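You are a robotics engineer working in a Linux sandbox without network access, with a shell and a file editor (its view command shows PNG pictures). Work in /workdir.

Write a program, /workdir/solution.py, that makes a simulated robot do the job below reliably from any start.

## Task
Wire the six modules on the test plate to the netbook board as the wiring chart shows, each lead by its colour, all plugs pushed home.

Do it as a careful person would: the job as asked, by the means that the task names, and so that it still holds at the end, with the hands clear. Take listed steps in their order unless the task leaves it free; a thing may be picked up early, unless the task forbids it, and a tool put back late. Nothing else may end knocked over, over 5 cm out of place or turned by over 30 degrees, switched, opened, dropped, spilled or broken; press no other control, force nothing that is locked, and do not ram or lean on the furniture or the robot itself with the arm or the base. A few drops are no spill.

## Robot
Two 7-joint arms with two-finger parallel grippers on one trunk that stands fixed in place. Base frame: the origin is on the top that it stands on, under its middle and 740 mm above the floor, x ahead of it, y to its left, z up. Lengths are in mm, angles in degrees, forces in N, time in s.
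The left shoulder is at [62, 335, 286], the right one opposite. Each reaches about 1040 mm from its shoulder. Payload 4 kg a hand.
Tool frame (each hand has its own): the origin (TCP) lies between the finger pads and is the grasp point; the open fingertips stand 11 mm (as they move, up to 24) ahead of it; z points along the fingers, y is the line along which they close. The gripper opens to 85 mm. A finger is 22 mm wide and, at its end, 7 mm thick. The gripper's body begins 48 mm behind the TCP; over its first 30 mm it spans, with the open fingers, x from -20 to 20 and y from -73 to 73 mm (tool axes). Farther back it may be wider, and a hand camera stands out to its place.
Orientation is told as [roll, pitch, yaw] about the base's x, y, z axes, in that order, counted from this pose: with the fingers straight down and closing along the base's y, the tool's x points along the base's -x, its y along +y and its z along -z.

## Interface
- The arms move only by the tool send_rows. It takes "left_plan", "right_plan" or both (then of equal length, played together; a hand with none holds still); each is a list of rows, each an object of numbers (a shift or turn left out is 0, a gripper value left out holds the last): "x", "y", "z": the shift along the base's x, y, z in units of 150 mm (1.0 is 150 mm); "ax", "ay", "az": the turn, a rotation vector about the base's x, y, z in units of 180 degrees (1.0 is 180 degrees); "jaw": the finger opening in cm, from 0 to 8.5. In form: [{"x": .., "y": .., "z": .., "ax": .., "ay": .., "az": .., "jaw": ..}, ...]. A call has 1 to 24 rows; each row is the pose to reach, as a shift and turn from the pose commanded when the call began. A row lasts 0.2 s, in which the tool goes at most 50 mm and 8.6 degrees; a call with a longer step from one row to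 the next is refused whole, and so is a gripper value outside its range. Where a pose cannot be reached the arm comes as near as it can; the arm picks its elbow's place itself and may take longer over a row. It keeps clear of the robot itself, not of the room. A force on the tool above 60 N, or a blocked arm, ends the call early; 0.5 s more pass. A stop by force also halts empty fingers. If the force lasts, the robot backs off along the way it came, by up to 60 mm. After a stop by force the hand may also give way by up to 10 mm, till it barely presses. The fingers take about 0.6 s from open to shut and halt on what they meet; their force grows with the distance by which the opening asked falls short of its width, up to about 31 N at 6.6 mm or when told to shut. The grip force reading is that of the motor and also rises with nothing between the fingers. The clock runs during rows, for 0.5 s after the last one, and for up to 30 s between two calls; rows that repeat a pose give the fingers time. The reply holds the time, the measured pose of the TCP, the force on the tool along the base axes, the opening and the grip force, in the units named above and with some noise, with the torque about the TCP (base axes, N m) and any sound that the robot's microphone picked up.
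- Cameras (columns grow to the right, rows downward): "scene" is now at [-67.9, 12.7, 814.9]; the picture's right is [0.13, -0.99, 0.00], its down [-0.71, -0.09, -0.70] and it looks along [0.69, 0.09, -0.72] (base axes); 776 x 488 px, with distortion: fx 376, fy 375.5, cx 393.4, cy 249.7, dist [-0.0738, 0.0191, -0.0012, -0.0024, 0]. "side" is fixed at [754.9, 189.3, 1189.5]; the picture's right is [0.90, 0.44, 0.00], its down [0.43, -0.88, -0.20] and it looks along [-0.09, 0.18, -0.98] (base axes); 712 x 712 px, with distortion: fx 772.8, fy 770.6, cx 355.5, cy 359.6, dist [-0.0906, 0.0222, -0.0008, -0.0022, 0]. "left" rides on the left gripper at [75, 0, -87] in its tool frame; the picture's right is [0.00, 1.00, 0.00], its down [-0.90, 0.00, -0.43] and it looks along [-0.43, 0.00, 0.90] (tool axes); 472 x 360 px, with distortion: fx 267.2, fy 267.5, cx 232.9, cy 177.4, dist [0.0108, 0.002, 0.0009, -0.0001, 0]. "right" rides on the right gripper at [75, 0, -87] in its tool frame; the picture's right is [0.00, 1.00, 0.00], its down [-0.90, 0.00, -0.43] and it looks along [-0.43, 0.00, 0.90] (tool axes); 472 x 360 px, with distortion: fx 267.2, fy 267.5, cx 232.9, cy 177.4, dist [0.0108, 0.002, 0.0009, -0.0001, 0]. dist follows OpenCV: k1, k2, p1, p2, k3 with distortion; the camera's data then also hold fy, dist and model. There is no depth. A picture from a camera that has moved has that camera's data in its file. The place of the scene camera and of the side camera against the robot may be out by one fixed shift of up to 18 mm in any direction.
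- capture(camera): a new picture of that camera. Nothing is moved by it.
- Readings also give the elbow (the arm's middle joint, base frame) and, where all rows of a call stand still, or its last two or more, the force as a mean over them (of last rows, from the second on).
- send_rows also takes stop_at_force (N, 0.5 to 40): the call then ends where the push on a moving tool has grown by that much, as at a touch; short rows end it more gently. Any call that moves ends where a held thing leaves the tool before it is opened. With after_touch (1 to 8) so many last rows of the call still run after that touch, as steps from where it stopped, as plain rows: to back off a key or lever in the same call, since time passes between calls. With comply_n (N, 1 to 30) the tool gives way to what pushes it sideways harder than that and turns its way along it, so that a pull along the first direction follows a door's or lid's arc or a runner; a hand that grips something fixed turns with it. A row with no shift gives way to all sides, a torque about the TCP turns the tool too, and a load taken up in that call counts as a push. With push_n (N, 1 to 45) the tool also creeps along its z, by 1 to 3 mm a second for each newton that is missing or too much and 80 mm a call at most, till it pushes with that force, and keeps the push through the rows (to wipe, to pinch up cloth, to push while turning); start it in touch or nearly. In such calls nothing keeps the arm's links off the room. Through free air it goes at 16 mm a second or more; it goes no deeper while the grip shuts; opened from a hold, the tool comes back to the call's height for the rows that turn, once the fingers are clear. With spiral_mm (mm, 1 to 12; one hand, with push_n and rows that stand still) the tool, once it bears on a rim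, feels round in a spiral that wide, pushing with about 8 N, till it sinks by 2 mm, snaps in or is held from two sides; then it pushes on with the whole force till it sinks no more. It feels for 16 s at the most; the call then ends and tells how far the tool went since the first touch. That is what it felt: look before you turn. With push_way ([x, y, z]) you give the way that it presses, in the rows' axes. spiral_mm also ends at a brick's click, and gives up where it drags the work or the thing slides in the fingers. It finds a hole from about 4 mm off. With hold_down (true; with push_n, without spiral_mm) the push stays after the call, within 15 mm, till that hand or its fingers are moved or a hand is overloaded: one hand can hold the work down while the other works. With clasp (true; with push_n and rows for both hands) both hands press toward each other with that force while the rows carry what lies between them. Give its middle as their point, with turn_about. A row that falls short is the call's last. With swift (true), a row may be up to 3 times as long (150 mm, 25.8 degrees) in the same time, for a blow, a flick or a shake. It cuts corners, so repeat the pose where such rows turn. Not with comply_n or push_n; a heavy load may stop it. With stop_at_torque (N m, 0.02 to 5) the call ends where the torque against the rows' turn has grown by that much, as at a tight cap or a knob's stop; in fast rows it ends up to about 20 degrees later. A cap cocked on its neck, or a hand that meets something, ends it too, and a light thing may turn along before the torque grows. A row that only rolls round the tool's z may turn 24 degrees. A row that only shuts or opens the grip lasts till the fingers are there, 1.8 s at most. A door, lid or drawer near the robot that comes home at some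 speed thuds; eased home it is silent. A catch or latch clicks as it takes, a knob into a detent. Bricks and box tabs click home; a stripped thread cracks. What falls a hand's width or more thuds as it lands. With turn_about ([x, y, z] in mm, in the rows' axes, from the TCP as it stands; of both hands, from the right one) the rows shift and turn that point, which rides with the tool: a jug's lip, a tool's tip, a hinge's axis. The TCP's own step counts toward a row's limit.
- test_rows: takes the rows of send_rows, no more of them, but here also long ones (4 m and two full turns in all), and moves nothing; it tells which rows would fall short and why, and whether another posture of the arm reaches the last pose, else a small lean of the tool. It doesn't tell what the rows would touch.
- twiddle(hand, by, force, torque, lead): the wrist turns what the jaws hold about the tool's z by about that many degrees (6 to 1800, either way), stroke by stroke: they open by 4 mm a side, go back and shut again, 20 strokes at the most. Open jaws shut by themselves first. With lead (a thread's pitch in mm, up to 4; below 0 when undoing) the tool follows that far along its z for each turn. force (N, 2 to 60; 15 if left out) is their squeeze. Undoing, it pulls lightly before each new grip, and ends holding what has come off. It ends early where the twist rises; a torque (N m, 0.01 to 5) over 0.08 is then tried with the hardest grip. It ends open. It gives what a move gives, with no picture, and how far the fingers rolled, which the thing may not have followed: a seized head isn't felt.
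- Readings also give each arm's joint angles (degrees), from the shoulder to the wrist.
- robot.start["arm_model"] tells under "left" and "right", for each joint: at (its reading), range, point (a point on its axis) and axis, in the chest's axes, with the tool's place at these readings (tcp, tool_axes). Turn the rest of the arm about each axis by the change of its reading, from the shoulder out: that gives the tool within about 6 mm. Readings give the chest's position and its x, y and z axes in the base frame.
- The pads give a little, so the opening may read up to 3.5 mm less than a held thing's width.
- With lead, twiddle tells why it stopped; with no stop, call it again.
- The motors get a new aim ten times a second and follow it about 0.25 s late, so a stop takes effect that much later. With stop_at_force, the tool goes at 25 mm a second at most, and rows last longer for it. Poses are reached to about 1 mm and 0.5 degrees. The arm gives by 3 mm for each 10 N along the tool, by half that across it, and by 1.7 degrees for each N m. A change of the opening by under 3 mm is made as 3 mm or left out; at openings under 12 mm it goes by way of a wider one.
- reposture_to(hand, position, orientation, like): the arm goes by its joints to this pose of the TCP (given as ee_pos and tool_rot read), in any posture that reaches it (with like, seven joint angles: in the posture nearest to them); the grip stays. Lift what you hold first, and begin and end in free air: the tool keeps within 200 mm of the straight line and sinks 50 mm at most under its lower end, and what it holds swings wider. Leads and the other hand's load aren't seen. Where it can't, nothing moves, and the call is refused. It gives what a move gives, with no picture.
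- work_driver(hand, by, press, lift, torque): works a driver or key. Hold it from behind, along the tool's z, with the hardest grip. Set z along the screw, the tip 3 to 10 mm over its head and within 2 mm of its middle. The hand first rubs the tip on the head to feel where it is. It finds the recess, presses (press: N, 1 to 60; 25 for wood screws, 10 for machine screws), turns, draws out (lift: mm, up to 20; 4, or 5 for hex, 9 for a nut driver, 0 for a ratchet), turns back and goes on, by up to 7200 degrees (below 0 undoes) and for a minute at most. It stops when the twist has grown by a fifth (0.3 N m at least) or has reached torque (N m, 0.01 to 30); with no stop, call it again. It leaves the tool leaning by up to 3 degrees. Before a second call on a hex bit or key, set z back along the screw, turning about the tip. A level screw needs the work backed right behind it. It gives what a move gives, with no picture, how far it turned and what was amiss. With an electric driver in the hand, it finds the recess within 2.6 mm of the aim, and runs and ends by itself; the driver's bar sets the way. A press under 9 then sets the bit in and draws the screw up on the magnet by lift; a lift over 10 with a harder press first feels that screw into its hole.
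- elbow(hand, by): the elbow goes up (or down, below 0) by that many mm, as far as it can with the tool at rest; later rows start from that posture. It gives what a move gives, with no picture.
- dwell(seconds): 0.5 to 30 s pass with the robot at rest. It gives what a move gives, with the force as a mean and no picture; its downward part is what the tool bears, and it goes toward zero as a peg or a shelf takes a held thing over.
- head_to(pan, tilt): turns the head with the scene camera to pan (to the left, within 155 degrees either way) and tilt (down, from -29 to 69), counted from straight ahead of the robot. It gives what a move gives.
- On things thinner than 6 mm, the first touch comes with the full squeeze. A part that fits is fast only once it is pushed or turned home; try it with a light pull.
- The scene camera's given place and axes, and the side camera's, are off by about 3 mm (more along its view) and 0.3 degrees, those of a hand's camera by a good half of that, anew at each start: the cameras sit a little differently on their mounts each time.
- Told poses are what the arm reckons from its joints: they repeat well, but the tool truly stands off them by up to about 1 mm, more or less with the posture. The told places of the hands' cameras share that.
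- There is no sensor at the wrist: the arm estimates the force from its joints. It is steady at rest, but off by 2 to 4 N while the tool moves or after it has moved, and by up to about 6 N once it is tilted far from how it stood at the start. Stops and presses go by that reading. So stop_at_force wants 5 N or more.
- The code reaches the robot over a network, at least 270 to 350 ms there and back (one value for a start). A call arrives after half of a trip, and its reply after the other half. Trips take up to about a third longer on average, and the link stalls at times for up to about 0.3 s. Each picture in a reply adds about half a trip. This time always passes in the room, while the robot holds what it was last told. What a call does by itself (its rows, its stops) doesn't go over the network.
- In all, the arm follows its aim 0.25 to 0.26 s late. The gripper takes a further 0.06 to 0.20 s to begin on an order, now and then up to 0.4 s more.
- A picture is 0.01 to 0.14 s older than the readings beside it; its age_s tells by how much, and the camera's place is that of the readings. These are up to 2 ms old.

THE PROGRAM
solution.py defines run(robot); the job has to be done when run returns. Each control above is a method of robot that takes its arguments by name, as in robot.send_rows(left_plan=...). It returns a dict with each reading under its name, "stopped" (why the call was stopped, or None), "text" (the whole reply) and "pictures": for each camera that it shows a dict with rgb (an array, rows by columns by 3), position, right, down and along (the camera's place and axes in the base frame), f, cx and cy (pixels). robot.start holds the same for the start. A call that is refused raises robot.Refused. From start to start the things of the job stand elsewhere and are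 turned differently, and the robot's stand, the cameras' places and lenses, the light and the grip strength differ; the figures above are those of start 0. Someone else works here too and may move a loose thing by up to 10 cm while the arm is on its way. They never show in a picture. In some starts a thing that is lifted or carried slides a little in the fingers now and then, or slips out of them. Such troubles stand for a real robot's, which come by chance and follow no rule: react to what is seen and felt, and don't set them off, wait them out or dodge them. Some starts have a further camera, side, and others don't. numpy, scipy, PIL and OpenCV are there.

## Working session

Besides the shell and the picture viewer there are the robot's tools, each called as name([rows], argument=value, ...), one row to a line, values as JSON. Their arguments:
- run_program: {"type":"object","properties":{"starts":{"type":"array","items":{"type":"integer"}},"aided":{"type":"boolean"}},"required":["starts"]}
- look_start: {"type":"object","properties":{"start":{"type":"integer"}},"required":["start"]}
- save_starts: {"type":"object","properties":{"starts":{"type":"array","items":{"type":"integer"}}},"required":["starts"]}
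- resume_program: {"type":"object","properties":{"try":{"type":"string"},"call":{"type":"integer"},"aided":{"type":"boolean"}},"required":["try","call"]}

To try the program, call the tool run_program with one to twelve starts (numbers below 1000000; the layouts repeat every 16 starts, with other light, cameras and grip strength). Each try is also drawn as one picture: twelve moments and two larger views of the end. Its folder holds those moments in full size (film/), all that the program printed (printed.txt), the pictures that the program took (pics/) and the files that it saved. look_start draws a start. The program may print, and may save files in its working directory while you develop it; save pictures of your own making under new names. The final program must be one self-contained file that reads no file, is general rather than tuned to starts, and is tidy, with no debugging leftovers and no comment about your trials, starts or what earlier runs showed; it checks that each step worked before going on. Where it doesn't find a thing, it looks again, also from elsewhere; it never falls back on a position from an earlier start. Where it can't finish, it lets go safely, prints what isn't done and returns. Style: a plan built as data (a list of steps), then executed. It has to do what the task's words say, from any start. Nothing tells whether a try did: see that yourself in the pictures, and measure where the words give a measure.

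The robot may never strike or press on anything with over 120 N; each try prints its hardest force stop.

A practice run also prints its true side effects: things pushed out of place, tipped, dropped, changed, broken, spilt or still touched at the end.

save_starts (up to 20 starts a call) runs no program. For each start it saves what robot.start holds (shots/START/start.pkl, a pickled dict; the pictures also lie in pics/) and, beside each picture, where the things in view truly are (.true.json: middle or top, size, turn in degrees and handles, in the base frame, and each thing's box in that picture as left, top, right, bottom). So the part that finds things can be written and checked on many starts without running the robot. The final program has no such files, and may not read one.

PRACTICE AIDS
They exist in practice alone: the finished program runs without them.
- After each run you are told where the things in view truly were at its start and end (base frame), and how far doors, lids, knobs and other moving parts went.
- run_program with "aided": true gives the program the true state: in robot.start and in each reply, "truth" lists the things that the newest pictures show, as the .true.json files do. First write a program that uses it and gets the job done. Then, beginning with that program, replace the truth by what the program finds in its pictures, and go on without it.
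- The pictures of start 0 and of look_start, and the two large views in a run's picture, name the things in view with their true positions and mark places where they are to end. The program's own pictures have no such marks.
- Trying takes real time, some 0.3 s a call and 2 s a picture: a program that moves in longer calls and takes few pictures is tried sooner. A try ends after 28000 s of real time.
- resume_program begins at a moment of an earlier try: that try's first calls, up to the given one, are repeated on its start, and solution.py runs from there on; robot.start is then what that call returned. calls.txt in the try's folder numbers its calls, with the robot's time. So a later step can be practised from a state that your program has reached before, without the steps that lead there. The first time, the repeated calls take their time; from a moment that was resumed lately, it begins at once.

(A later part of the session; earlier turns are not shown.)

run_program(starts=[16,24,31,21], aided=true)

```text
start 16: the program ran to its end; ended at 59 s after 42 calls; force stops 0; side effects: none; picture: runs/010_start16/film.png
truly, at the start (base frame, mm): white lead middle [824.0, 570.0, 2.0]; white plug middle [904.0, 465.0, 5.0], turned 37.0 degrees; white plug middle [744.0, 674.0, 5.0], turned 37.0 degrees; green lead middle [368.0, 275.0, 2.0]; green plug middle [442.0, 163.0, 6.0], turned 33.0 degrees; green plug middle [295.0, 387.0, 6.0], turned 32.0 degrees; blue lead middle [754.0, 578.0, 2.0]; blue plug middle [854.0, 494.0, 5.0], turned 50.0 degrees; blue plug middle [653.0, 662.0, 5.0], turned 50.0 degrees; yellow lead middle [464.0, 286.0, 2.0]; yellow plug middle [539.0, 178.0, 6.0], turned 35.0 degrees; yellow plug middle [389.0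, 394.0, 6.0], turned 35.0 degrees; orange lead middle [423.0, 181.0, 3.0]; orange plug middle [480.0, 63.0, 5.0], turned 28.0 degrees; orange plug middle [380.0, 305.0, 5.0], turned 14.0 degrees; red lead middle [790.0, 663.0, 2.0]
truly, at the end (base frame, mm): white lead middle [824.0, 570.0, 2.0]; white plug middle [904.0, 465.0, 5.0], turned 37.0 degrees; white plug middle [744.0, 674.0, 5.0], turned 37.0 degrees; green lead middle [368.0, 275.0, 2.0]; green plug middle [442.0, 163.0, 6.0], turned 33.0 degrees; green plug middle [295.0, 387.0, 6.0], turned 32.0 degrees; blue lead middle [754.0, 578.0, 2.0]; blue plug middle [854.0, 494.0, 5.0], turned 50.0 degrees; blue plug middle [653.0, 662.0, 5.0], turned 50.0 degrees; yellow lead middle [464.0, 286.0, 2.0]; yellow plug middle [539.0, 178.0, 6.0], turned 35.0 degrees; yellow plug middle [389.0, 394.0, 6.0], turned 35.0 degrees; orange lead middle [423.0, 181.0, 3.0]; orange plug middle [480.0, 63.0, 5.0], turned 28.0 degrees; orange plug middle [380.0, 305.0, 5.0], turned 14.0 degrees; red lead middle [790.0, 663.0, 2.0]
{'name': 'yellow lead', 'centre': [464.0, 286.0, 2.0], 'corners': [[403.0, 374.0, 6.0], [525.0, 198.0, 6.0], [525.0, 198.0, 6.0], [403.0, 374.0, 6.0]], 'top_z': 6.0}, {'name': 'yellow plug', 'centre': [539.0, 178.0, 6.0], 'size': [11.0, 11.0, 36.0], 'yaw': 35.0, 'tilt': 90, 'foot_top_z': [0.0, 11.0]}, {'name': 'yellow plug', 'centre': [389.0, 394.0, 6.0], 'size': [11.0, 11.0, 36.0], 'yaw': 35.0, 'tilt': 90, 'foot_top_z': [0.0, 11.0]}, {'name': 'orange lead', 'centre': [423.0, 181.0, 3.0], 'corners': [[386.0, 281.0, 6.0], [468.0, 84.0, 5.0], [468.0, 84.0, 5.0], [386.0, 281.0, 6.0]], 'top_z': 6.0}, {'name': 'orange plug', 'centre': [480.0, 63.0, 5.0], 'size': [17.0, 9.0, 35.0], 'yaw': 28.0, 'tilt':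 90, 'foot_top_z': [0.0, 9.0]}, {'name': 'orange plug', 'centre': [380.0, 305.0, 5.0], 'size': [17.0, 9.0, 35.0], 'yaw': 14.0, 'tilt': 88, 'foot_top_z': [0.0, 10.0]}, {'name': 'red lead', 'centre': [790.0, 663.0, 2.0], 'corners': [[729.0, 751.0, 6.0], [851.0, 575.0, 6.0], [851.0, 575.0, 6.0], [729.0, 751.0, 6.0]], 'top_z': 6.0}], 'pictures': {}}
t=8.8 left z=289.1 err [-0.4  0.8 -0.4] 0.3 f=[-1.  -0.6  0.3] gap=85.2 
t=11.9 left z=169.3 err [ 0.3 -0.2 -0.2] 0.3 f=[ 0.4 -0.7 -0.1] gap=85.2 
t=15.2 left z=229.4 err [-0.1 -0.1 -0.1] 0.3 f=[ 0.4  0.1 -0.9] gap=85.2 
t=17.9 left z=60.8 err [-0.4  0.1  0.1] 0.4 f=[ 0.2  0.1 -0.2] gap=85.2 
t=20.0 left z=60.6 err [ 0.7 -0.3 -0.1] 0.4 f=[-0.9  0.6  0. ] gap=85.2 
t=22.0 left z=60.1 err [ 0.3  0.5 -0.6] 0.2 f=[-0.6 -1.  -0.7] gap=85.2 
t=24.8 left z=60.8 err [-0.1  1.   0.1] 0.2 f=[ 0.1  1.2 -0.3] gap=85.2 
t=27.1 left z=60.4 err [-0.6 -0.1 -0.3] 0.2 f=[-1.   0.9 -1.3] gap=85.2 
t=29.2 left z=61.1 err [-0.4  0.1  0.4] 0.2 f=[0.  0.6 0.3] gap=85.2 
t=31.6 left z=61.1 err [ 0.6 -1.1  0.4] 0.2 f=[-0.1 -0.5 -0.5] gap=85.2 
t=34.2 left z=60.0 err [-0.5 -1.4 -0.7] 0.3 f=[-0.1  0.7 -1.3] gap=85.2 
t=38.2 left z=229.2 err [-0.2 -0.5 -0.3] 0.1 f=[0.7 0.  0.2] gap=85.2 
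t=40.8 left z=229.1 err [ 0.  -0.2 -0.4] 0.3 f=[2.4 0.  0.7] gap=85.2 
t=45.5 left z=250.3 err [-0.3 -0.1  0.3] 0.2 f=[1.1 0.3 1.2] gap=85.2 
t=47.6 left z=72.3 err [-1.3  0.2 -0.3] 0.2 f=[ 2.2 -0.4  0.5] gap=85.2 
t=49.9 left z=72.8 err [-0.9  0.5  0.2] 0.2 f=[ 3.2 -0.5 -0.1] gap=85.2 
t=52.3 left z=72.7 err [0.1 0.1 0.1] 0.2 f=[2.4 0.3 1.7] gap=85.2 
t=54.4 left z=72.5 err [-0.7  0.2 -0.1] 0.3 f=[ 2.3 -0.9  1.7] gap=85.2 
t=56.3 left z=71.8 err [-0.3 -0.3  0.2] 0.2 f=[ 0.7 -0.6  0.7] gap=85.2 
t=58.6 left z=72.0 err [-0.4  0.2  0.4] 0.2 f=[ 1.6 -0.8  0.6] gap=85.2

start 24: the program ran to its end; ended at 58 s after 42 calls; force stops 0; side effects: none; picture: runs/010_start24/film.png
truly, at the start (base frame, mm): white lead middle [741.0, 607.0, 2.0]; white plug middle [853.0, 537.0, 5.0], turned 63.0 degrees; white plug middle [639.0, 689.0, 5.0], turned 50.0 degrees; green lead middle [393.0, 158.0, 2.0]; green plug middle [464.0, 44.0, 6.0], turned 32.0 degrees; green plug middle [321.0, 271.0, 6.0], turned 32.0 degrees; blue lead middle [773.0, 559.0, 3.0]; blue plug middle [882.0, 485.0, 5.0], turned 61.0 degrees; blue plug middle [674.0, 645.0, 6.0], turned 45.0 degrees; yellow lead middle [483.0, 254.0, 2.0]; yellow plug middle [569.0, 155.0, 6.0], turned 41.0 degrees; yellow plug middle [395.0, 353.0, 6.0], turned 41.0 degrees; orange lead middle [433.0, 186.0, 2.0]; orange plug middle [504.0, 76.0, 5.0], turned 33.0 degrees; orange plug middle [360.0, 296.0, 5.0], turned 33.0 degrees; red lead middle [765.0, 663.0, 2.0]
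truly, at the end (base frame, mm): white lead middle [741.0, 607.0, 2.0]; white plug middle [853.0, 537.0, 5.0], turned 63.0 degrees; white plug middle [639.0, 689.0, 5.0], turned 50.0 degrees; green lead middle [393.0, 158.0, 2.0]; green plug middle [464.0, 44.0, 6.0], turned 32.0 degrees; green plug middle [321.0, 271.0, 6.0], turned 32.0 degrees; blue lead middle [773.0, 559.0, 3.0]; blue plug middle [882.0, 485.0, 5.0], turned 61.0 degrees; blue plug middle [674.0, 645.0, 6.0], turned 45.0 degrees; yellow lead middle [483.0, 254.0, 2.0]; yellow plug middle [569.0, 155.0, 6.0], turned 41.0 degrees; yellow plug middle [395.0, 353.0, 6.0], turned 41.0 degrees; orange lead middle [433.0, 186.0, 2.0]; orange plug middle [504.0, 76.0, 5.0], turned 33.0 degrees; orange plug middle [360.0, 296.0, 5.0], turned 33.0 degrees; red lead middle [765.0, 663.0, 2.0]
]}, {'name': 'yellow lead', 'centre': [483.0, 254.0, 2.0], 'corners': [[412.0, 335.0, 6.0], [553.0, 174.0, 6.0], [553.0, 174.0, 6.0], [412.0, 335.0, 6.0]], 'top_z': 6.0}, {'name': 'yellow plug', 'centre': [569.0, 155.0, 6.0], 'size': [11.0, 11.0, 36.0], 'yaw': 41.0, 'tilt': 90, 'foot_top_z': [0.0, 11.0]}, {'name': 'yellow plug', 'centre': [395.0, 353.0, 6.0], 'size': [11.0, 11.0, 36.0], 'yaw': 41.0, 'tilt': 90, 'foot_top_z': [0.0, 11.0]}, {'name': 'orange lead', 'centre': [433.0, 186.0, 2.0], 'corners': [[374.0, 276.0, 5.0], [491.0, 97.0, 5.0], [491.0, 97.0, 5.0], [374.0, 276.0, 5.0]], 'top_z': 5.0}, {'name': 'orange plug', 'centre': [504.0, 76.0, 5.0], 'size': [17.0, 9.0, 35.0], 'yaw': 33.0, 'tilt': 90, 'foot_top_z': [0.0, 9.0]}, {'name': 'orange plug', 'centre': [360.0, 296.0, 5.0], 'size': [17.0, 9.0, 35.0], 'yaw': 33.0, 'tilt': 90, 'foot_top_z': [0.0, 9.0]}, {'name': 'red lead', 'centre': [765.0, 663.0, 2.0], 'corners':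 [[681.0, 730.0, 6.0], [681.0, 730.0, 6.0], [848.0, 597.0, 6.0], [848.0, 597.0, 6.0]], 'top_z': 6.0}], 'pictures': {}}
t=8.8 left z=289.9 err [-0.5  0.3  0.4] 0.3 f=[ 0.5  1.8 -0.2] gap=85.2 
t=11.1 left z=168.9 err [-0.9  0.3 -0.6] 0.1 f=[0.1 1.5 0. ] gap=85.2 
t=14.9 left z=229.5 err [-0.3 -0.7  0. ] 0.2 f=[0.2 2.  1. ] gap=85.2 
t=17.8 left z=61.0 err [-0.3 -0.6  0.3] 0.2 f=[-1.1  1.8  0.4] gap=85.2 
t=20.2 left z=61.3 err [ 0.5 -0.5  0.6] 0.3 f=[-1.   1.7  1.5] gap=85.2 
t=21.8 left z=62.1 err [-0.4 -0.3  0.4] 0.3 f=[-0.2  2.6  1.4] gap=85.2 
t=24.1 left z=61.4 err [-0.3 -0.6 -0.3] 0.3 f=[0.  1.4 0. ] gap=85.2 
t=27.1 left z=60.5 err [-0.7  0.3 -0.2] 0.1 f=[-0.6  2.9  1.5] gap=85.2 
t=29.3 left z=60.2 err [-0.7 -0.5 -0.5] 0.1 f=[0.1 2.2 0.6] gap=85.2 
t=31.1 left z=61.1 err [-0.4  0.5  0.4] 0.2 f=[-0.3  1.2  1.7] gap=85.2 
t=33.3 left z=61.4 err [-0.6 -0.1  0.7] 0.1 f=[-0.6  0.9 -0.1] gap=85.2 
t=37.4 left z=229.6 err [-0.2 -0.2  0.1] 0.3 f=[-0.2  1.5  1. ] gap=85.2 
t=40.0 left z=229.4 err [-0.3  0.  -0.1] 0.1 f=[0.1 1.5 0.7] gap=85.2 
t=44.1 left z=249.4 err [-0.1 -0.3 -0.6] 0.1 f=[0.2 1.6 0. ] gap=85.2 
t=46.3 left z=72.5 err [-0.7  0.  -0.1] 0.3 f=[-0.3  1.8 -1. ] gap=85.2 
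t=48.4 left z=72.5 err [-0.6  0.1 -0.1] 0.3 f=[ 1.8  1.1 -1.1] gap=85.2 
t=51.4 left z=72.6 err [0.1 0.1 0. ] 0.3 f=[ 0.2 -0.1 -0.4] gap=85.2 
t=53.5 left z=72.7 err [-0.7 -0.5  0.1] 0.3 f=[ 0.6  1.6 -0.2] gap=85.2 
t=55.2 left z=71.9 err [-0.3 -0.6  0.3] 0.3 f=[ 0.9  2.1 -0.8] gap=85.2 
t=57.4 left z=71.7 err [-0.3 -0.2  0.1] 0.3 f=[ 1.3  1.7 -1.4] gap=85.2

start 31: the program ran to its end; ended at 63 s after 42 calls; force stops 0; side effects: none; picture: runs/010_start31/film.png
truly, at the start (base frame, mm): white lead middle [800.0, 583.0, 2.0]; white plug middle [884.0, 482.0, 5.0], turned 37.0 degrees; white plug middle [721.0, 687.0, 5.0], turned 32.0 degrees; green lead middle [387.0, 228.0, 2.0]; green plug middle [482.0, 134.0, 6.0], turned 42.0 degrees; green plug middle [289.0, 319.0, 6.0], turned 44.0 degrees; blue lead middle [737.0, 544.0, 2.0]; blue plug middle [840.0, 462.0, 5.0], turned 52.0 degrees; blue plug middle [633.0, 625.0, 5.0], turned 52.0 degrees; yellow lead middle [447.0, 280.0, 2.0]; yellow plug middle [527.0, 176.0, 6.0], turned 38.0 degrees; yellow plug middle [366.0, 383.0, 6.0], turned 38.0 degrees; orange lead middle [429.0, 182.0, 4.0]; orange plug middle [509.0, 78.0, 5.0], turned 39.0 degrees; orange plug middle [350.0, 287.0, 5.0], turned 37.0 degrees; red lead middle [801.0, 636.0, 3.0]
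truly, at the end (base frame, mm): white lead middle [800.0, 583.0, 2.0]; white plug middle [884.0, 482.0, 5.0], turned 37.0 degrees; white plug middle [721.0, 687.0, 5.0], turned 32.0 degrees; green lead middle [387.0, 228.0, 2.0]; green plug middle [482.0, 134.0, 6.0], turned 42.0 degrees; green plug middle [289.0, 319.0, 6.0], turned 44.0 degrees; blue lead middle [737.0, 544.0, 2.0]; blue plug middle [840.0, 462.0, 5.0], turned 52.0 degrees; blue plug middle [633.0, 625.0, 5.0], turned 52.0 degrees; yellow lead middle [447.0, 280.0, 2.0]; yellow plug middle [527.0, 176.0, 6.0], turned 38.0 degrees; yellow plug middle [366.0, 383.0, 6.0], turned 38.0 degrees; orange lead middle [429.0, 182.0, 4.0]; orange plug middle [509.0, 78.0, 5.0], turned 39.0 degrees; orange plug middle [350.0, 287.0, 5.0], turned 37.0 degrees; red lead middle [801.0, 636.0, 3.0]
w lead', 'centre': [447.0, 280.0, 2.0], 'corners': [[381.0, 364.0, 6.0], [512.0, 195.0, 6.0], [512.0, 195.0, 6.0], [381.0, 364.0, 6.0]], 'top_z': 6.0}, {'name': 'yellow plug', 'centre': [527.0, 176.0, 6.0], 'size': [11.0, 11.0, 36.0], 'yaw': 38.0, 'tilt': 90, 'foot_top_z': [0.0, 11.0]}, {'name': 'yellow plug', 'centre': [366.0, 383.0, 6.0], 'size': [11.0, 11.0, 36.0], 'yaw': 38.0, 'tilt': 90, 'foot_top_z': [0.0, 11.0]}, {'name': 'orange lead', 'centre': [429.0, 182.0, 4.0], 'corners': [[365.0, 268.0, 6.0], [494.0, 97.0, 5.0], [494.0, 97.0, 5.0], [365.0, 268.0, 6.0]], 'top_z': 6.0}, {'name': 'orange plug', 'centre': [509.0, 78.0, 5.0], 'size': [17.0, 9.0, 35.0], 'yaw': 39.0, 'tilt': 90, 'foot_top_z': [0.0, 9.0]}, {'name': 'orange plug', 'centre': [350.0, 287.0, 5.0], 'size': [17.0, 9.0, 35.0], 'yaw': 37.0, 'tilt': 88, 'foot_top_z': [0.0, 10.0]}, {'name': 'red lead', 'centre': [801.0, 636.0, 3.0], 'corners': [[741.0, 722.0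, 6.0], [834.0, 537.0, 7.0], [834.0, 537.0, 7.0], [741.0, 722.0, 6.0]], 'top_z': 7.0}], 'pictures': {}}
t=9.2 left z=288.7 err [-0.5 -0.3 -0.8] 0.3 f=[-0.2 -0.3 -1.8] gap=85.1 
t=11.6 left z=169.2 err [-0.2 -0.4 -0.3] 0.1 f=[-0.3 -0.7 -1.1] gap=85.1 
t=14.8 left z=228.8 err [-0.1  0.3 -0.7] 0.1 f=[-0.9 -2.  -0.4] gap=85.1 
t=17.8 left z=60.6 err [-0.3  0.3 -0.1] 0.1 f=[ 0.9 -0.7 -0.7] gap=85.1 
t=20.2 left z=60.3 err [ 0.2 -0.1 -0.4] 0.3 f=[ 0.5  0.  -1.3] gap=85.1 
t=22.9 left z=60.9 err [0.  0.  0.2] 0.3 f=[-0.7 -1.1  0.3] gap=85.1 
t=25.3 left z=60.7 err [ 0.1 -0.1 -0. ] 0.3 f=[ 0.3 -0.5 -1.4] gap=85.1 
t=28.1 left z=60.6 err [-0.1 -0.5 -0.1] 0.2 f=[ 2.2 -1.3 -0.4] gap=85.1 
t=31.3 left z=60.8 err [-0.3 -0.2  0.1] 0.1 f=[-0.8 -1.3 -1.1] gap=85.1 
t=34.3 left z=60.0 err [-0.4 -1.  -0.7] 0.1 f=[ 0.3 -0.8 -1.2] gap=85.1 
t=37.3 left z=59.8 err [-1.   0.4 -0.9] 0.1 f=[ 0.7 -1.1 -1. ] gap=85.1 
t=41.6 left z=229.1 err [-0.1 -0.4 -0.4] 0.1 f=[ 0.1 -1.2 -0.3] gap=85.1 
t=44.4 left z=229.6 err [-0.4 -0.2  0.1] 0.1 f=[ 0.  -0.8 -1.5] gap=85.1 
t=48.5 left z=249.6 err [ 0.7 -0.3 -0.4] 0.3 f=[ 0.  -0.8 -2.7] gap=85.1 
t=50.7 left z=71.9 err [-0.3 -0.4 -0.7] 0.2 f=[ 1.6 -0.8 -0.7] gap=85.1 
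t=53.0 left z=72.3 err [-0.1 -0.3 -0.3] 0.1 f=[ 0.6  0.5 -1.6] gap=85.1 
t=55.4 left z=72.7 err [ 0.4 -0.1  0.1] 0.2 f=[ 1.4  0.5 -1.6] gap=85.1 
t=57.7 left z=72.0 err [-0.  -0.2 -0.6] 0.1 f=[ 1.4  1.1 -1.1] gap=85.1 
t=60.0 left z=71.0 err [-0.1 -0.6 -0.6] 0.1 f=[ 0.4  0.7 -1.3] gap=85.1 
t=62.2 left z=71.4 err [ 0.5 -0.1 -0.2] 0.1 f=[ 0.6  1.4 -1.6] gap=85.1

start 21: the program ran to its end; ended at 56 s after 42 calls; force stops 0; side effects: none; picture: runs/010_start21/film.png
truly, at the start (base frame, mm): white lead middle [836.0, 573.0, 2.0]; white plug middle [929.0, 479.0, 5.0], turned 45.0 degrees; white plug middle [743.0, 666.0, 5.0], turned 45.0 degrees; green lead middle [340.0, 259.0, 2.0]; green plug middle [447.0, 178.0, 6.0], turned 53.0 degrees; green plug middle [233.0, 339.0, 6.0], turned 53.0 degrees; blue lead middle [748.0, 598.0, 2.0]; blue plug middle [826.0, 492.0, 5.0], turned 37.0 degrees; blue plug middle [669.0, 703.0, 5.0], turned 37.0 degrees; yellow lead middle [468.0, 255.0, 2.0]; yellow plug middle [562.0, 162.0, 6.0], turned 45.0 degrees; yellow plug middle [374.0, 347.0, 6.0], turned 45.0 degrees; orange lead middle [431.0, 217.0, 2.0]; orange plug middle [529.0, 129.0, 5.0], turned 48.0 degrees; orange plug middle [333.0, 305.0, 5.0], turned 48.0 degrees; red lead middle [785.0, 656.0, 2.0]
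truly, at the end (base frame, mm): white lead middle [836.0, 573.0, 2.0]; white plug middle [929.0, 479.0, 5.0], turned 45.0 degrees; white plug middle [743.0, 666.0, 5.0], turned 45.0 degrees; green lead middle [340.0, 259.0, 2.0]; green plug middle [447.0, 178.0, 6.0], turned 53.0 degrees; green plug middle [233.0, 339.0, 6.0], turned 53.0 degrees; blue lead middle [748.0, 598.0, 2.0]; blue plug middle [826.0, 492.0, 5.0], turned 37.0 degrees; blue plug middle [669.0, 703.0, 5.0], turned 37.0 degrees; yellow lead middle [468.0, 255.0, 2.0]; yellow plug middle [562.0, 162.0, 6.0], turned 45.0 degrees; yellow plug middle [374.0, 347.0, 6.0], turned 45.0 degrees; orange lead middle [431.0, 217.0, 2.0]; orange plug middle [529.0, 129.0, 5.0], turned 48.0 degrees; orange plug middle [333.0, 305.0, 5.0], turned 48.0 degrees; red lead middle [785.0, 656.0, 2.0]
, 6.0], 'size': [11.0, 11.0, 36.0], 'yaw': 45.0, 'tilt': 90, 'foot_top_z': [0.0, 11.0]}, {'name': 'yellow plug', 'centre': [374.0, 347.0, 6.0], 'size': [11.0, 11.0, 36.0], 'yaw': 45.0, 'tilt': 90, 'foot_top_z': [0.0, 11.0]}, {'name': 'orange lead', 'centre': [431.0, 217.0, 2.0], 'corners': [[352.0, 288.0, 5.0], [352.0, 288.0, 5.0], [511.0, 145.0, 5.0], [511.0, 145.0, 5.0]], 'top_z': 5.0}, {'name': 'orange plug', 'centre': [529.0, 129.0, 5.0], 'size': [17.0, 9.0, 35.0], 'yaw': 48.0, 'tilt': 90, 'foot_top_z': [0.0, 9.0]}, {'name': 'orange plug', 'centre': [333.0, 305.0, 5.0], 'size': [17.0, 9.0, 35.0], 'yaw': 48.0, 'tilt': 90, 'foot_top_z': [0.0, 9.0]}, {'name': 'red lead', 'centre': [785.0, 656.0, 2.0], 'corners': [[702.0, 723.0, 6.0], [702.0, 723.0, 6.0], [869.0, 589.0, 6.0], [869.0, 589.0, 6.0]], 'top_z': 6.0}], 'pictures': {}}
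t=8.8 left z=289.6 err [-0.1 -0.3  0.1] 0.2 f=[-1.6 -1.   1.3] gap=85.3 
t=11.1 left z=169.6 err [-0.7 -0.1  0.1] 0.2 f=[-2.3 -0.6  2.6] gap=85.3 
t=14.3 left z=229.7 err [ 0.1 -0.1  0.2] 0.2 f=[-3.1  0.7  2. ] gap=85.3 
t=17.4 left z=60.6 err [-0.8 -0.4 -0.1] 0.3 f=[-2.   0.1  0.9] gap=85.3 
t=19.4 left z=60.4 err [-0.4 -0.4 -0.3] 0.3 f=[ 0.  -1.6  1.1] gap=85.3 
t=21.1 left z=61.0 err [-0.6 -0.2  0.3] 0.3 f=[ 0.5 -1.4  1.8] gap=85.3 
t=23.3 left z=60.4 err [-0.7 -0.6 -0.3] 0.3 f=[-0.8 -1.1  2. ] gap=85.3 
t=25.4 left z=60.4 err [-0.2 -0.2 -0.3] 0.3 f=[-1.5 -1.3  1.7] gap=85.3 
t=27.4 left z=60.8 err [-0.5 -0.5  0.1] 0.3 f=[-3.2 -0.3  3. ] gap=85.3 
t=29.4 left z=61.4 err [-0.7 -0.1  0.7] 0.0 f=[-0.4 -2.5  2.5] gap=85.3 
t=32.0 left z=60.1 err [-23.5  21.2  -0.6] 0.4 f=[-1.8 -0.7  1.9] gap=85.3  left hand out of reach, approached as far as the arm can: row 3 (row 3: joint 4 at its end (1 is at the shoulder); short by 31.0 mm and 0.0 degrees)
[0.8, 86.5, 35.1, 2.2, -9.2, 67.0, -49.6]
t=36.3 left z=230.0 err [-0.6  0.   0.5] 0.4 f=[-0.7  0.5  0.2] gap=85.3 
t=39.1 left z=230.7 err [-0.1  1.   1.2] 0.2 f=[-2.8 -0.4  0.9] gap=85.3 
t=42.9 left z=250.8 err [ 0.4 -0.1  0.8] 0.2 f=[-1.3  0.8 -0.6] gap=85.3 
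t=44.9 left z=73.4 err [-0.4  0.   0.8] 0.2 f=[ 0.4 -0.9  0.3] gap=85.3 
t=47.0 left z=73.9 err [-0.3 -0.   1.3] 0.1 f=[-0.9  0.6 -0.8] gap=85.3 
t=49.4 left z=73.2 err [ 0.  -0.3  0.6] 0.3 f=[-1.3  0.3 -0.2] gap=85.3 
t=51.5 left z=73.5 err [-0.1 -0.2  0.9] 0.2 f=[-1.9  0.7 -1.6] gap=85.3 
t=53.3 left z=72.3 err [-0.3  0.4  0.7] 0.2 f=[-0.5  0.5 -0.7] gap=85.3 
t=55.4 left z=72.4 err [-0.3  0.4  0.8] 0.1 f=[-2.   0.   0.9] gap=85.3
```

```bash
cd /workdir; ls; cat base0.py; cat kin0.py; cat exp0.py
```

```text
base0.py
exp0.py
k1.py
kin0.py
m1.py
m2.py
m3.py
pics
runs
sh.py
shots
solution.py
start0
tools.py
v
import numpy as np, cv2, time, pickle
from scipy.spatial.transform import Rotation as Rot
R0=np.diag([-1.,1,-1])
S=.5**.5
U=np.array([S,S,0]);V=np.array([-S,S,0]);Z=np.array([0,0,1.])
C=np.array([623.,396,0])
def T(u,v,z): return C+u*U+v*V+z*Z
def rotm(rpy): return Rot.from_euler('xyz',rpy,degrees=True).as_matrix()@R0
def tool(az,tilt):
    """az: heading (deg, base) of the tool's -x when upright; tilt>0 leans the fingers toward the heading"""
    return Rot.from_euler('z',az,degrees=True).as_matrix()@Rot.from_euler('y',-tilt,degrees=True).as_matrix()@R0
class Arm:
    def __init__(s,robot,hand):
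        s.r=robot;s.h=hand;s.take(robot.start);s.cp,s.cR=s.p.copy(),s.R.copy()
    def take(s,d):
        s.d=d;s.p=np.array(d[s.h+'_ee_pos'],float);s.R=rotm(d[s.h+'_tool_rot']);s.q=d[s.h+'_joint angles'];s.f=np.array(d[s.h+'_wrist_force']);s.gap=d[s.h+'_finger_gap']
    def rows(s,p,R,step=40,astep=7,jaw=None,hold=0):
        dp=p-s.cp;rv=Rot.from_matrix(R@s.cR.T).as_rotvec(degrees=True)
        n=max(1,int(np.ceil(max(np.linalg.norm(dp)/step,np.linalg.norm(rv)/astep))))
        return dp,rv,n
    def move(s,p=None,R=None,step=40,astep=7,jaw=None,hold=0,**kw):
        p=s.cp if p is None else np.asarray(p,float);R=s.cR if R is None else R
        while True:
            dp,rv,n=s.rows(p,R,step,astep)
            m=min(n,24-hold);rows=[]
            for i in list(range(1,m+1))+[m]*hold:
                a=dp*i/n/150;b=rv*i/n/180
                row=dict(x=a[0],y=a[1],z=a[2],ax=b[0],ay=b[1],az=b[2])
                if jaw is not None: row['jaw']=jaw/10
                rows.append({k:float(v) for k,v in row.items()})
            d=s.r.send_rows(**{s.h+'_plan':rows},**kw);s.take(d)
            s.cp=s.cp+dp*m/n;s.cR=Rot.from_rotvec(rv*m/n,degrees=True).as_matrix()@s.cR
            e=np.linalg.norm(s.cp-s.p);ea=np.degrees(Rot.from_matrix(s.cR@s.R.T).magnitude())
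            print(f"t={d['clock']} {s.h} z={s.p[2]} err {np.round(s.p-s.cp,1)} {ea:.1f} f={s.f} gap={s.gap}",d["stopped"] or "",*extra(d))
            if d['stopped'] or e>25 or ea>6:
                print(s.q); s.cp,s.cR=s.p.copy(),s.R.copy(); return d
            if m==n: return d
    def shot(s,cam=None):
        cam=cam or s.h
        return s.r.capture(camera=cam)['pictures'][cam]
    def view(s,target,az,tilt,dist,**kw):
        R=tool(az,tilt)
        cam=target-dist*(R@np.array([-.43,0,.903]))
        return s.move(cam-R@np.array([75,0,-87.]),R,**kw)
def skew(a): return np.array([[0,-a[2],a[1]],[a[2],0,-a[0]],[-a[1],a[0],0]])
class Kin:
    def __init__(s,start,hand):
        m=start['arm_model'][hand];s.q0=np.radians(m['at']);s.lim=np.radians(m['range'])
        o=np.array(start['chest position']);s.pt=np.array(m['point'])+o;s.ax=np.array(m['axis']);s.ax/=np.linalg.norm(s.ax,axis=1)[:,None]
        s.tcp=np.array(m['tcp'])+o;s.Rt=Rot.from_matrix(np.array(m['tool_axes']).T).as_matrix()
        s.K=[skew(a) for a in s.ax];s.K2=[k@k for k in s.K]
    def fk(s,q):
        R=np.eye(3);t=np.zeros(3);P=np.zeros((7,3));A=np.zeros((7,3))
        for i in range(7):
            P[i]=R@s.pt[i]+t;A[i]=R@s.ax[i];d=q[i]-s.q0[i]
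            R=R@(np.eye(3)+np.sin(d)*s.K[i]+(1-np.cos(d))*s.K2[i]);t=P[i]-R@s.pt[i]
        return R@s.tcp+t,R@s.Rt,P,A
    def ik(s,p,R,q,n=60,up=.15):
        q=np.array(q,float)
        for it in range(n):
            pp,RR,P,A=s.fk(q)
            e=np.r_[(p-pp)/300,Rot.from_matrix(R@RR.T).as_rotvec()]
            J=np.vstack([np.cross(A,pp-P).T/300,A.T])
            Jp=J.T@np.linalg.inv(J@J.T+1e-3*np.eye(6))
            g=np.zeros(7);g[:3]=np.cross(A[:3],P[3]-P[:3])[:,2]/300*up*(it<n-8)
            dq=Jp@e+g-Jp@(J@g)
            dq*=min(1,.35/max(1e-9,abs(dq).max()))
            q=np.clip(q+dq,s.lim[:,0]+.03,s.lim[:,1]-.03)
        pp,RR,P,A=s.fk(q)
        return q,np.linalg.norm(pp-p)+300*Rot.from_matrix(R@RR.T).magnitude(),P
    def best(s,p,R):
        out=[]
        for q7 in (-2,0,2):
            q,e,P=s.ik(p,R,[-np.arctan2(*(p-s.pt[1])[1::-1])*-s.ax[0][2],.7,0,1.3,0,1.1,q7])
            out.append((e>1,-P[3,2]*0+e,np.degrees(q),P))
        return min(out,key=lambda o:o[:2])[1:]
def rpy(R): return Rot.from_matrix(R@R0).as_euler('xyz',degrees=True).tolist()
def repost(A,K,p,R):
    e,q,P=K.best(np.asarray(p,float),R)
    print('repost',np.round(e,1),q.round(0))
    d=A.r.reposture_to(hand=A.h,position=[float(x) for x in p],orientation=rpy(R),like=q.tolist())
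    A.take(d);A.cp,A.cR=A.p.copy(),A.R.copy();print(' ->',d['clock'],A.p,A.q,d['stopped'])
    A.move(p,R)
def pickpose(c,head,th,back,low=1.5):
    """c: plug middle; back: how far behind the middle the low finger corner lies"""
    R=tool(head+180,-(90-th));d=np.array([np.cos(np.radians(head)),np.sin(np.radians(head)),0])
    corner=np.array([c[0],c[1],low])-back*d
    return corner-R@np.array([-11,0,24.]),R,d
SOCK=dict(CAM=(-100,72),SPK=(-100,0),TP=(-100,-72),A=(-32,58),B=(32,58),C=(-32,0),D=(32,0),E=(-32,-58),F=(32,-58),FAN=(100,72),DRV=(100,0),CHG=(100,-72))
def sock(n): return T(SOCK[n][0]-.3,SOCK[n][1]-2.36,30.4)
def truth(d,col):
    for t in d.get('truth',[]):
        if t['name'].startswith(col+' plug'):
            c=np.array(t['centre'])-C;print('   TRUTH',t['name'],np.round([c@U,c@V,c[2]],1),t['yaw'],t['tilt'],t['foot_top_z'])
def extra(d):
    return [l for l in d['text'].split('\n') if not l.startswith(('left_','right_','clock','chest','head','left joints','right joints'))]
```

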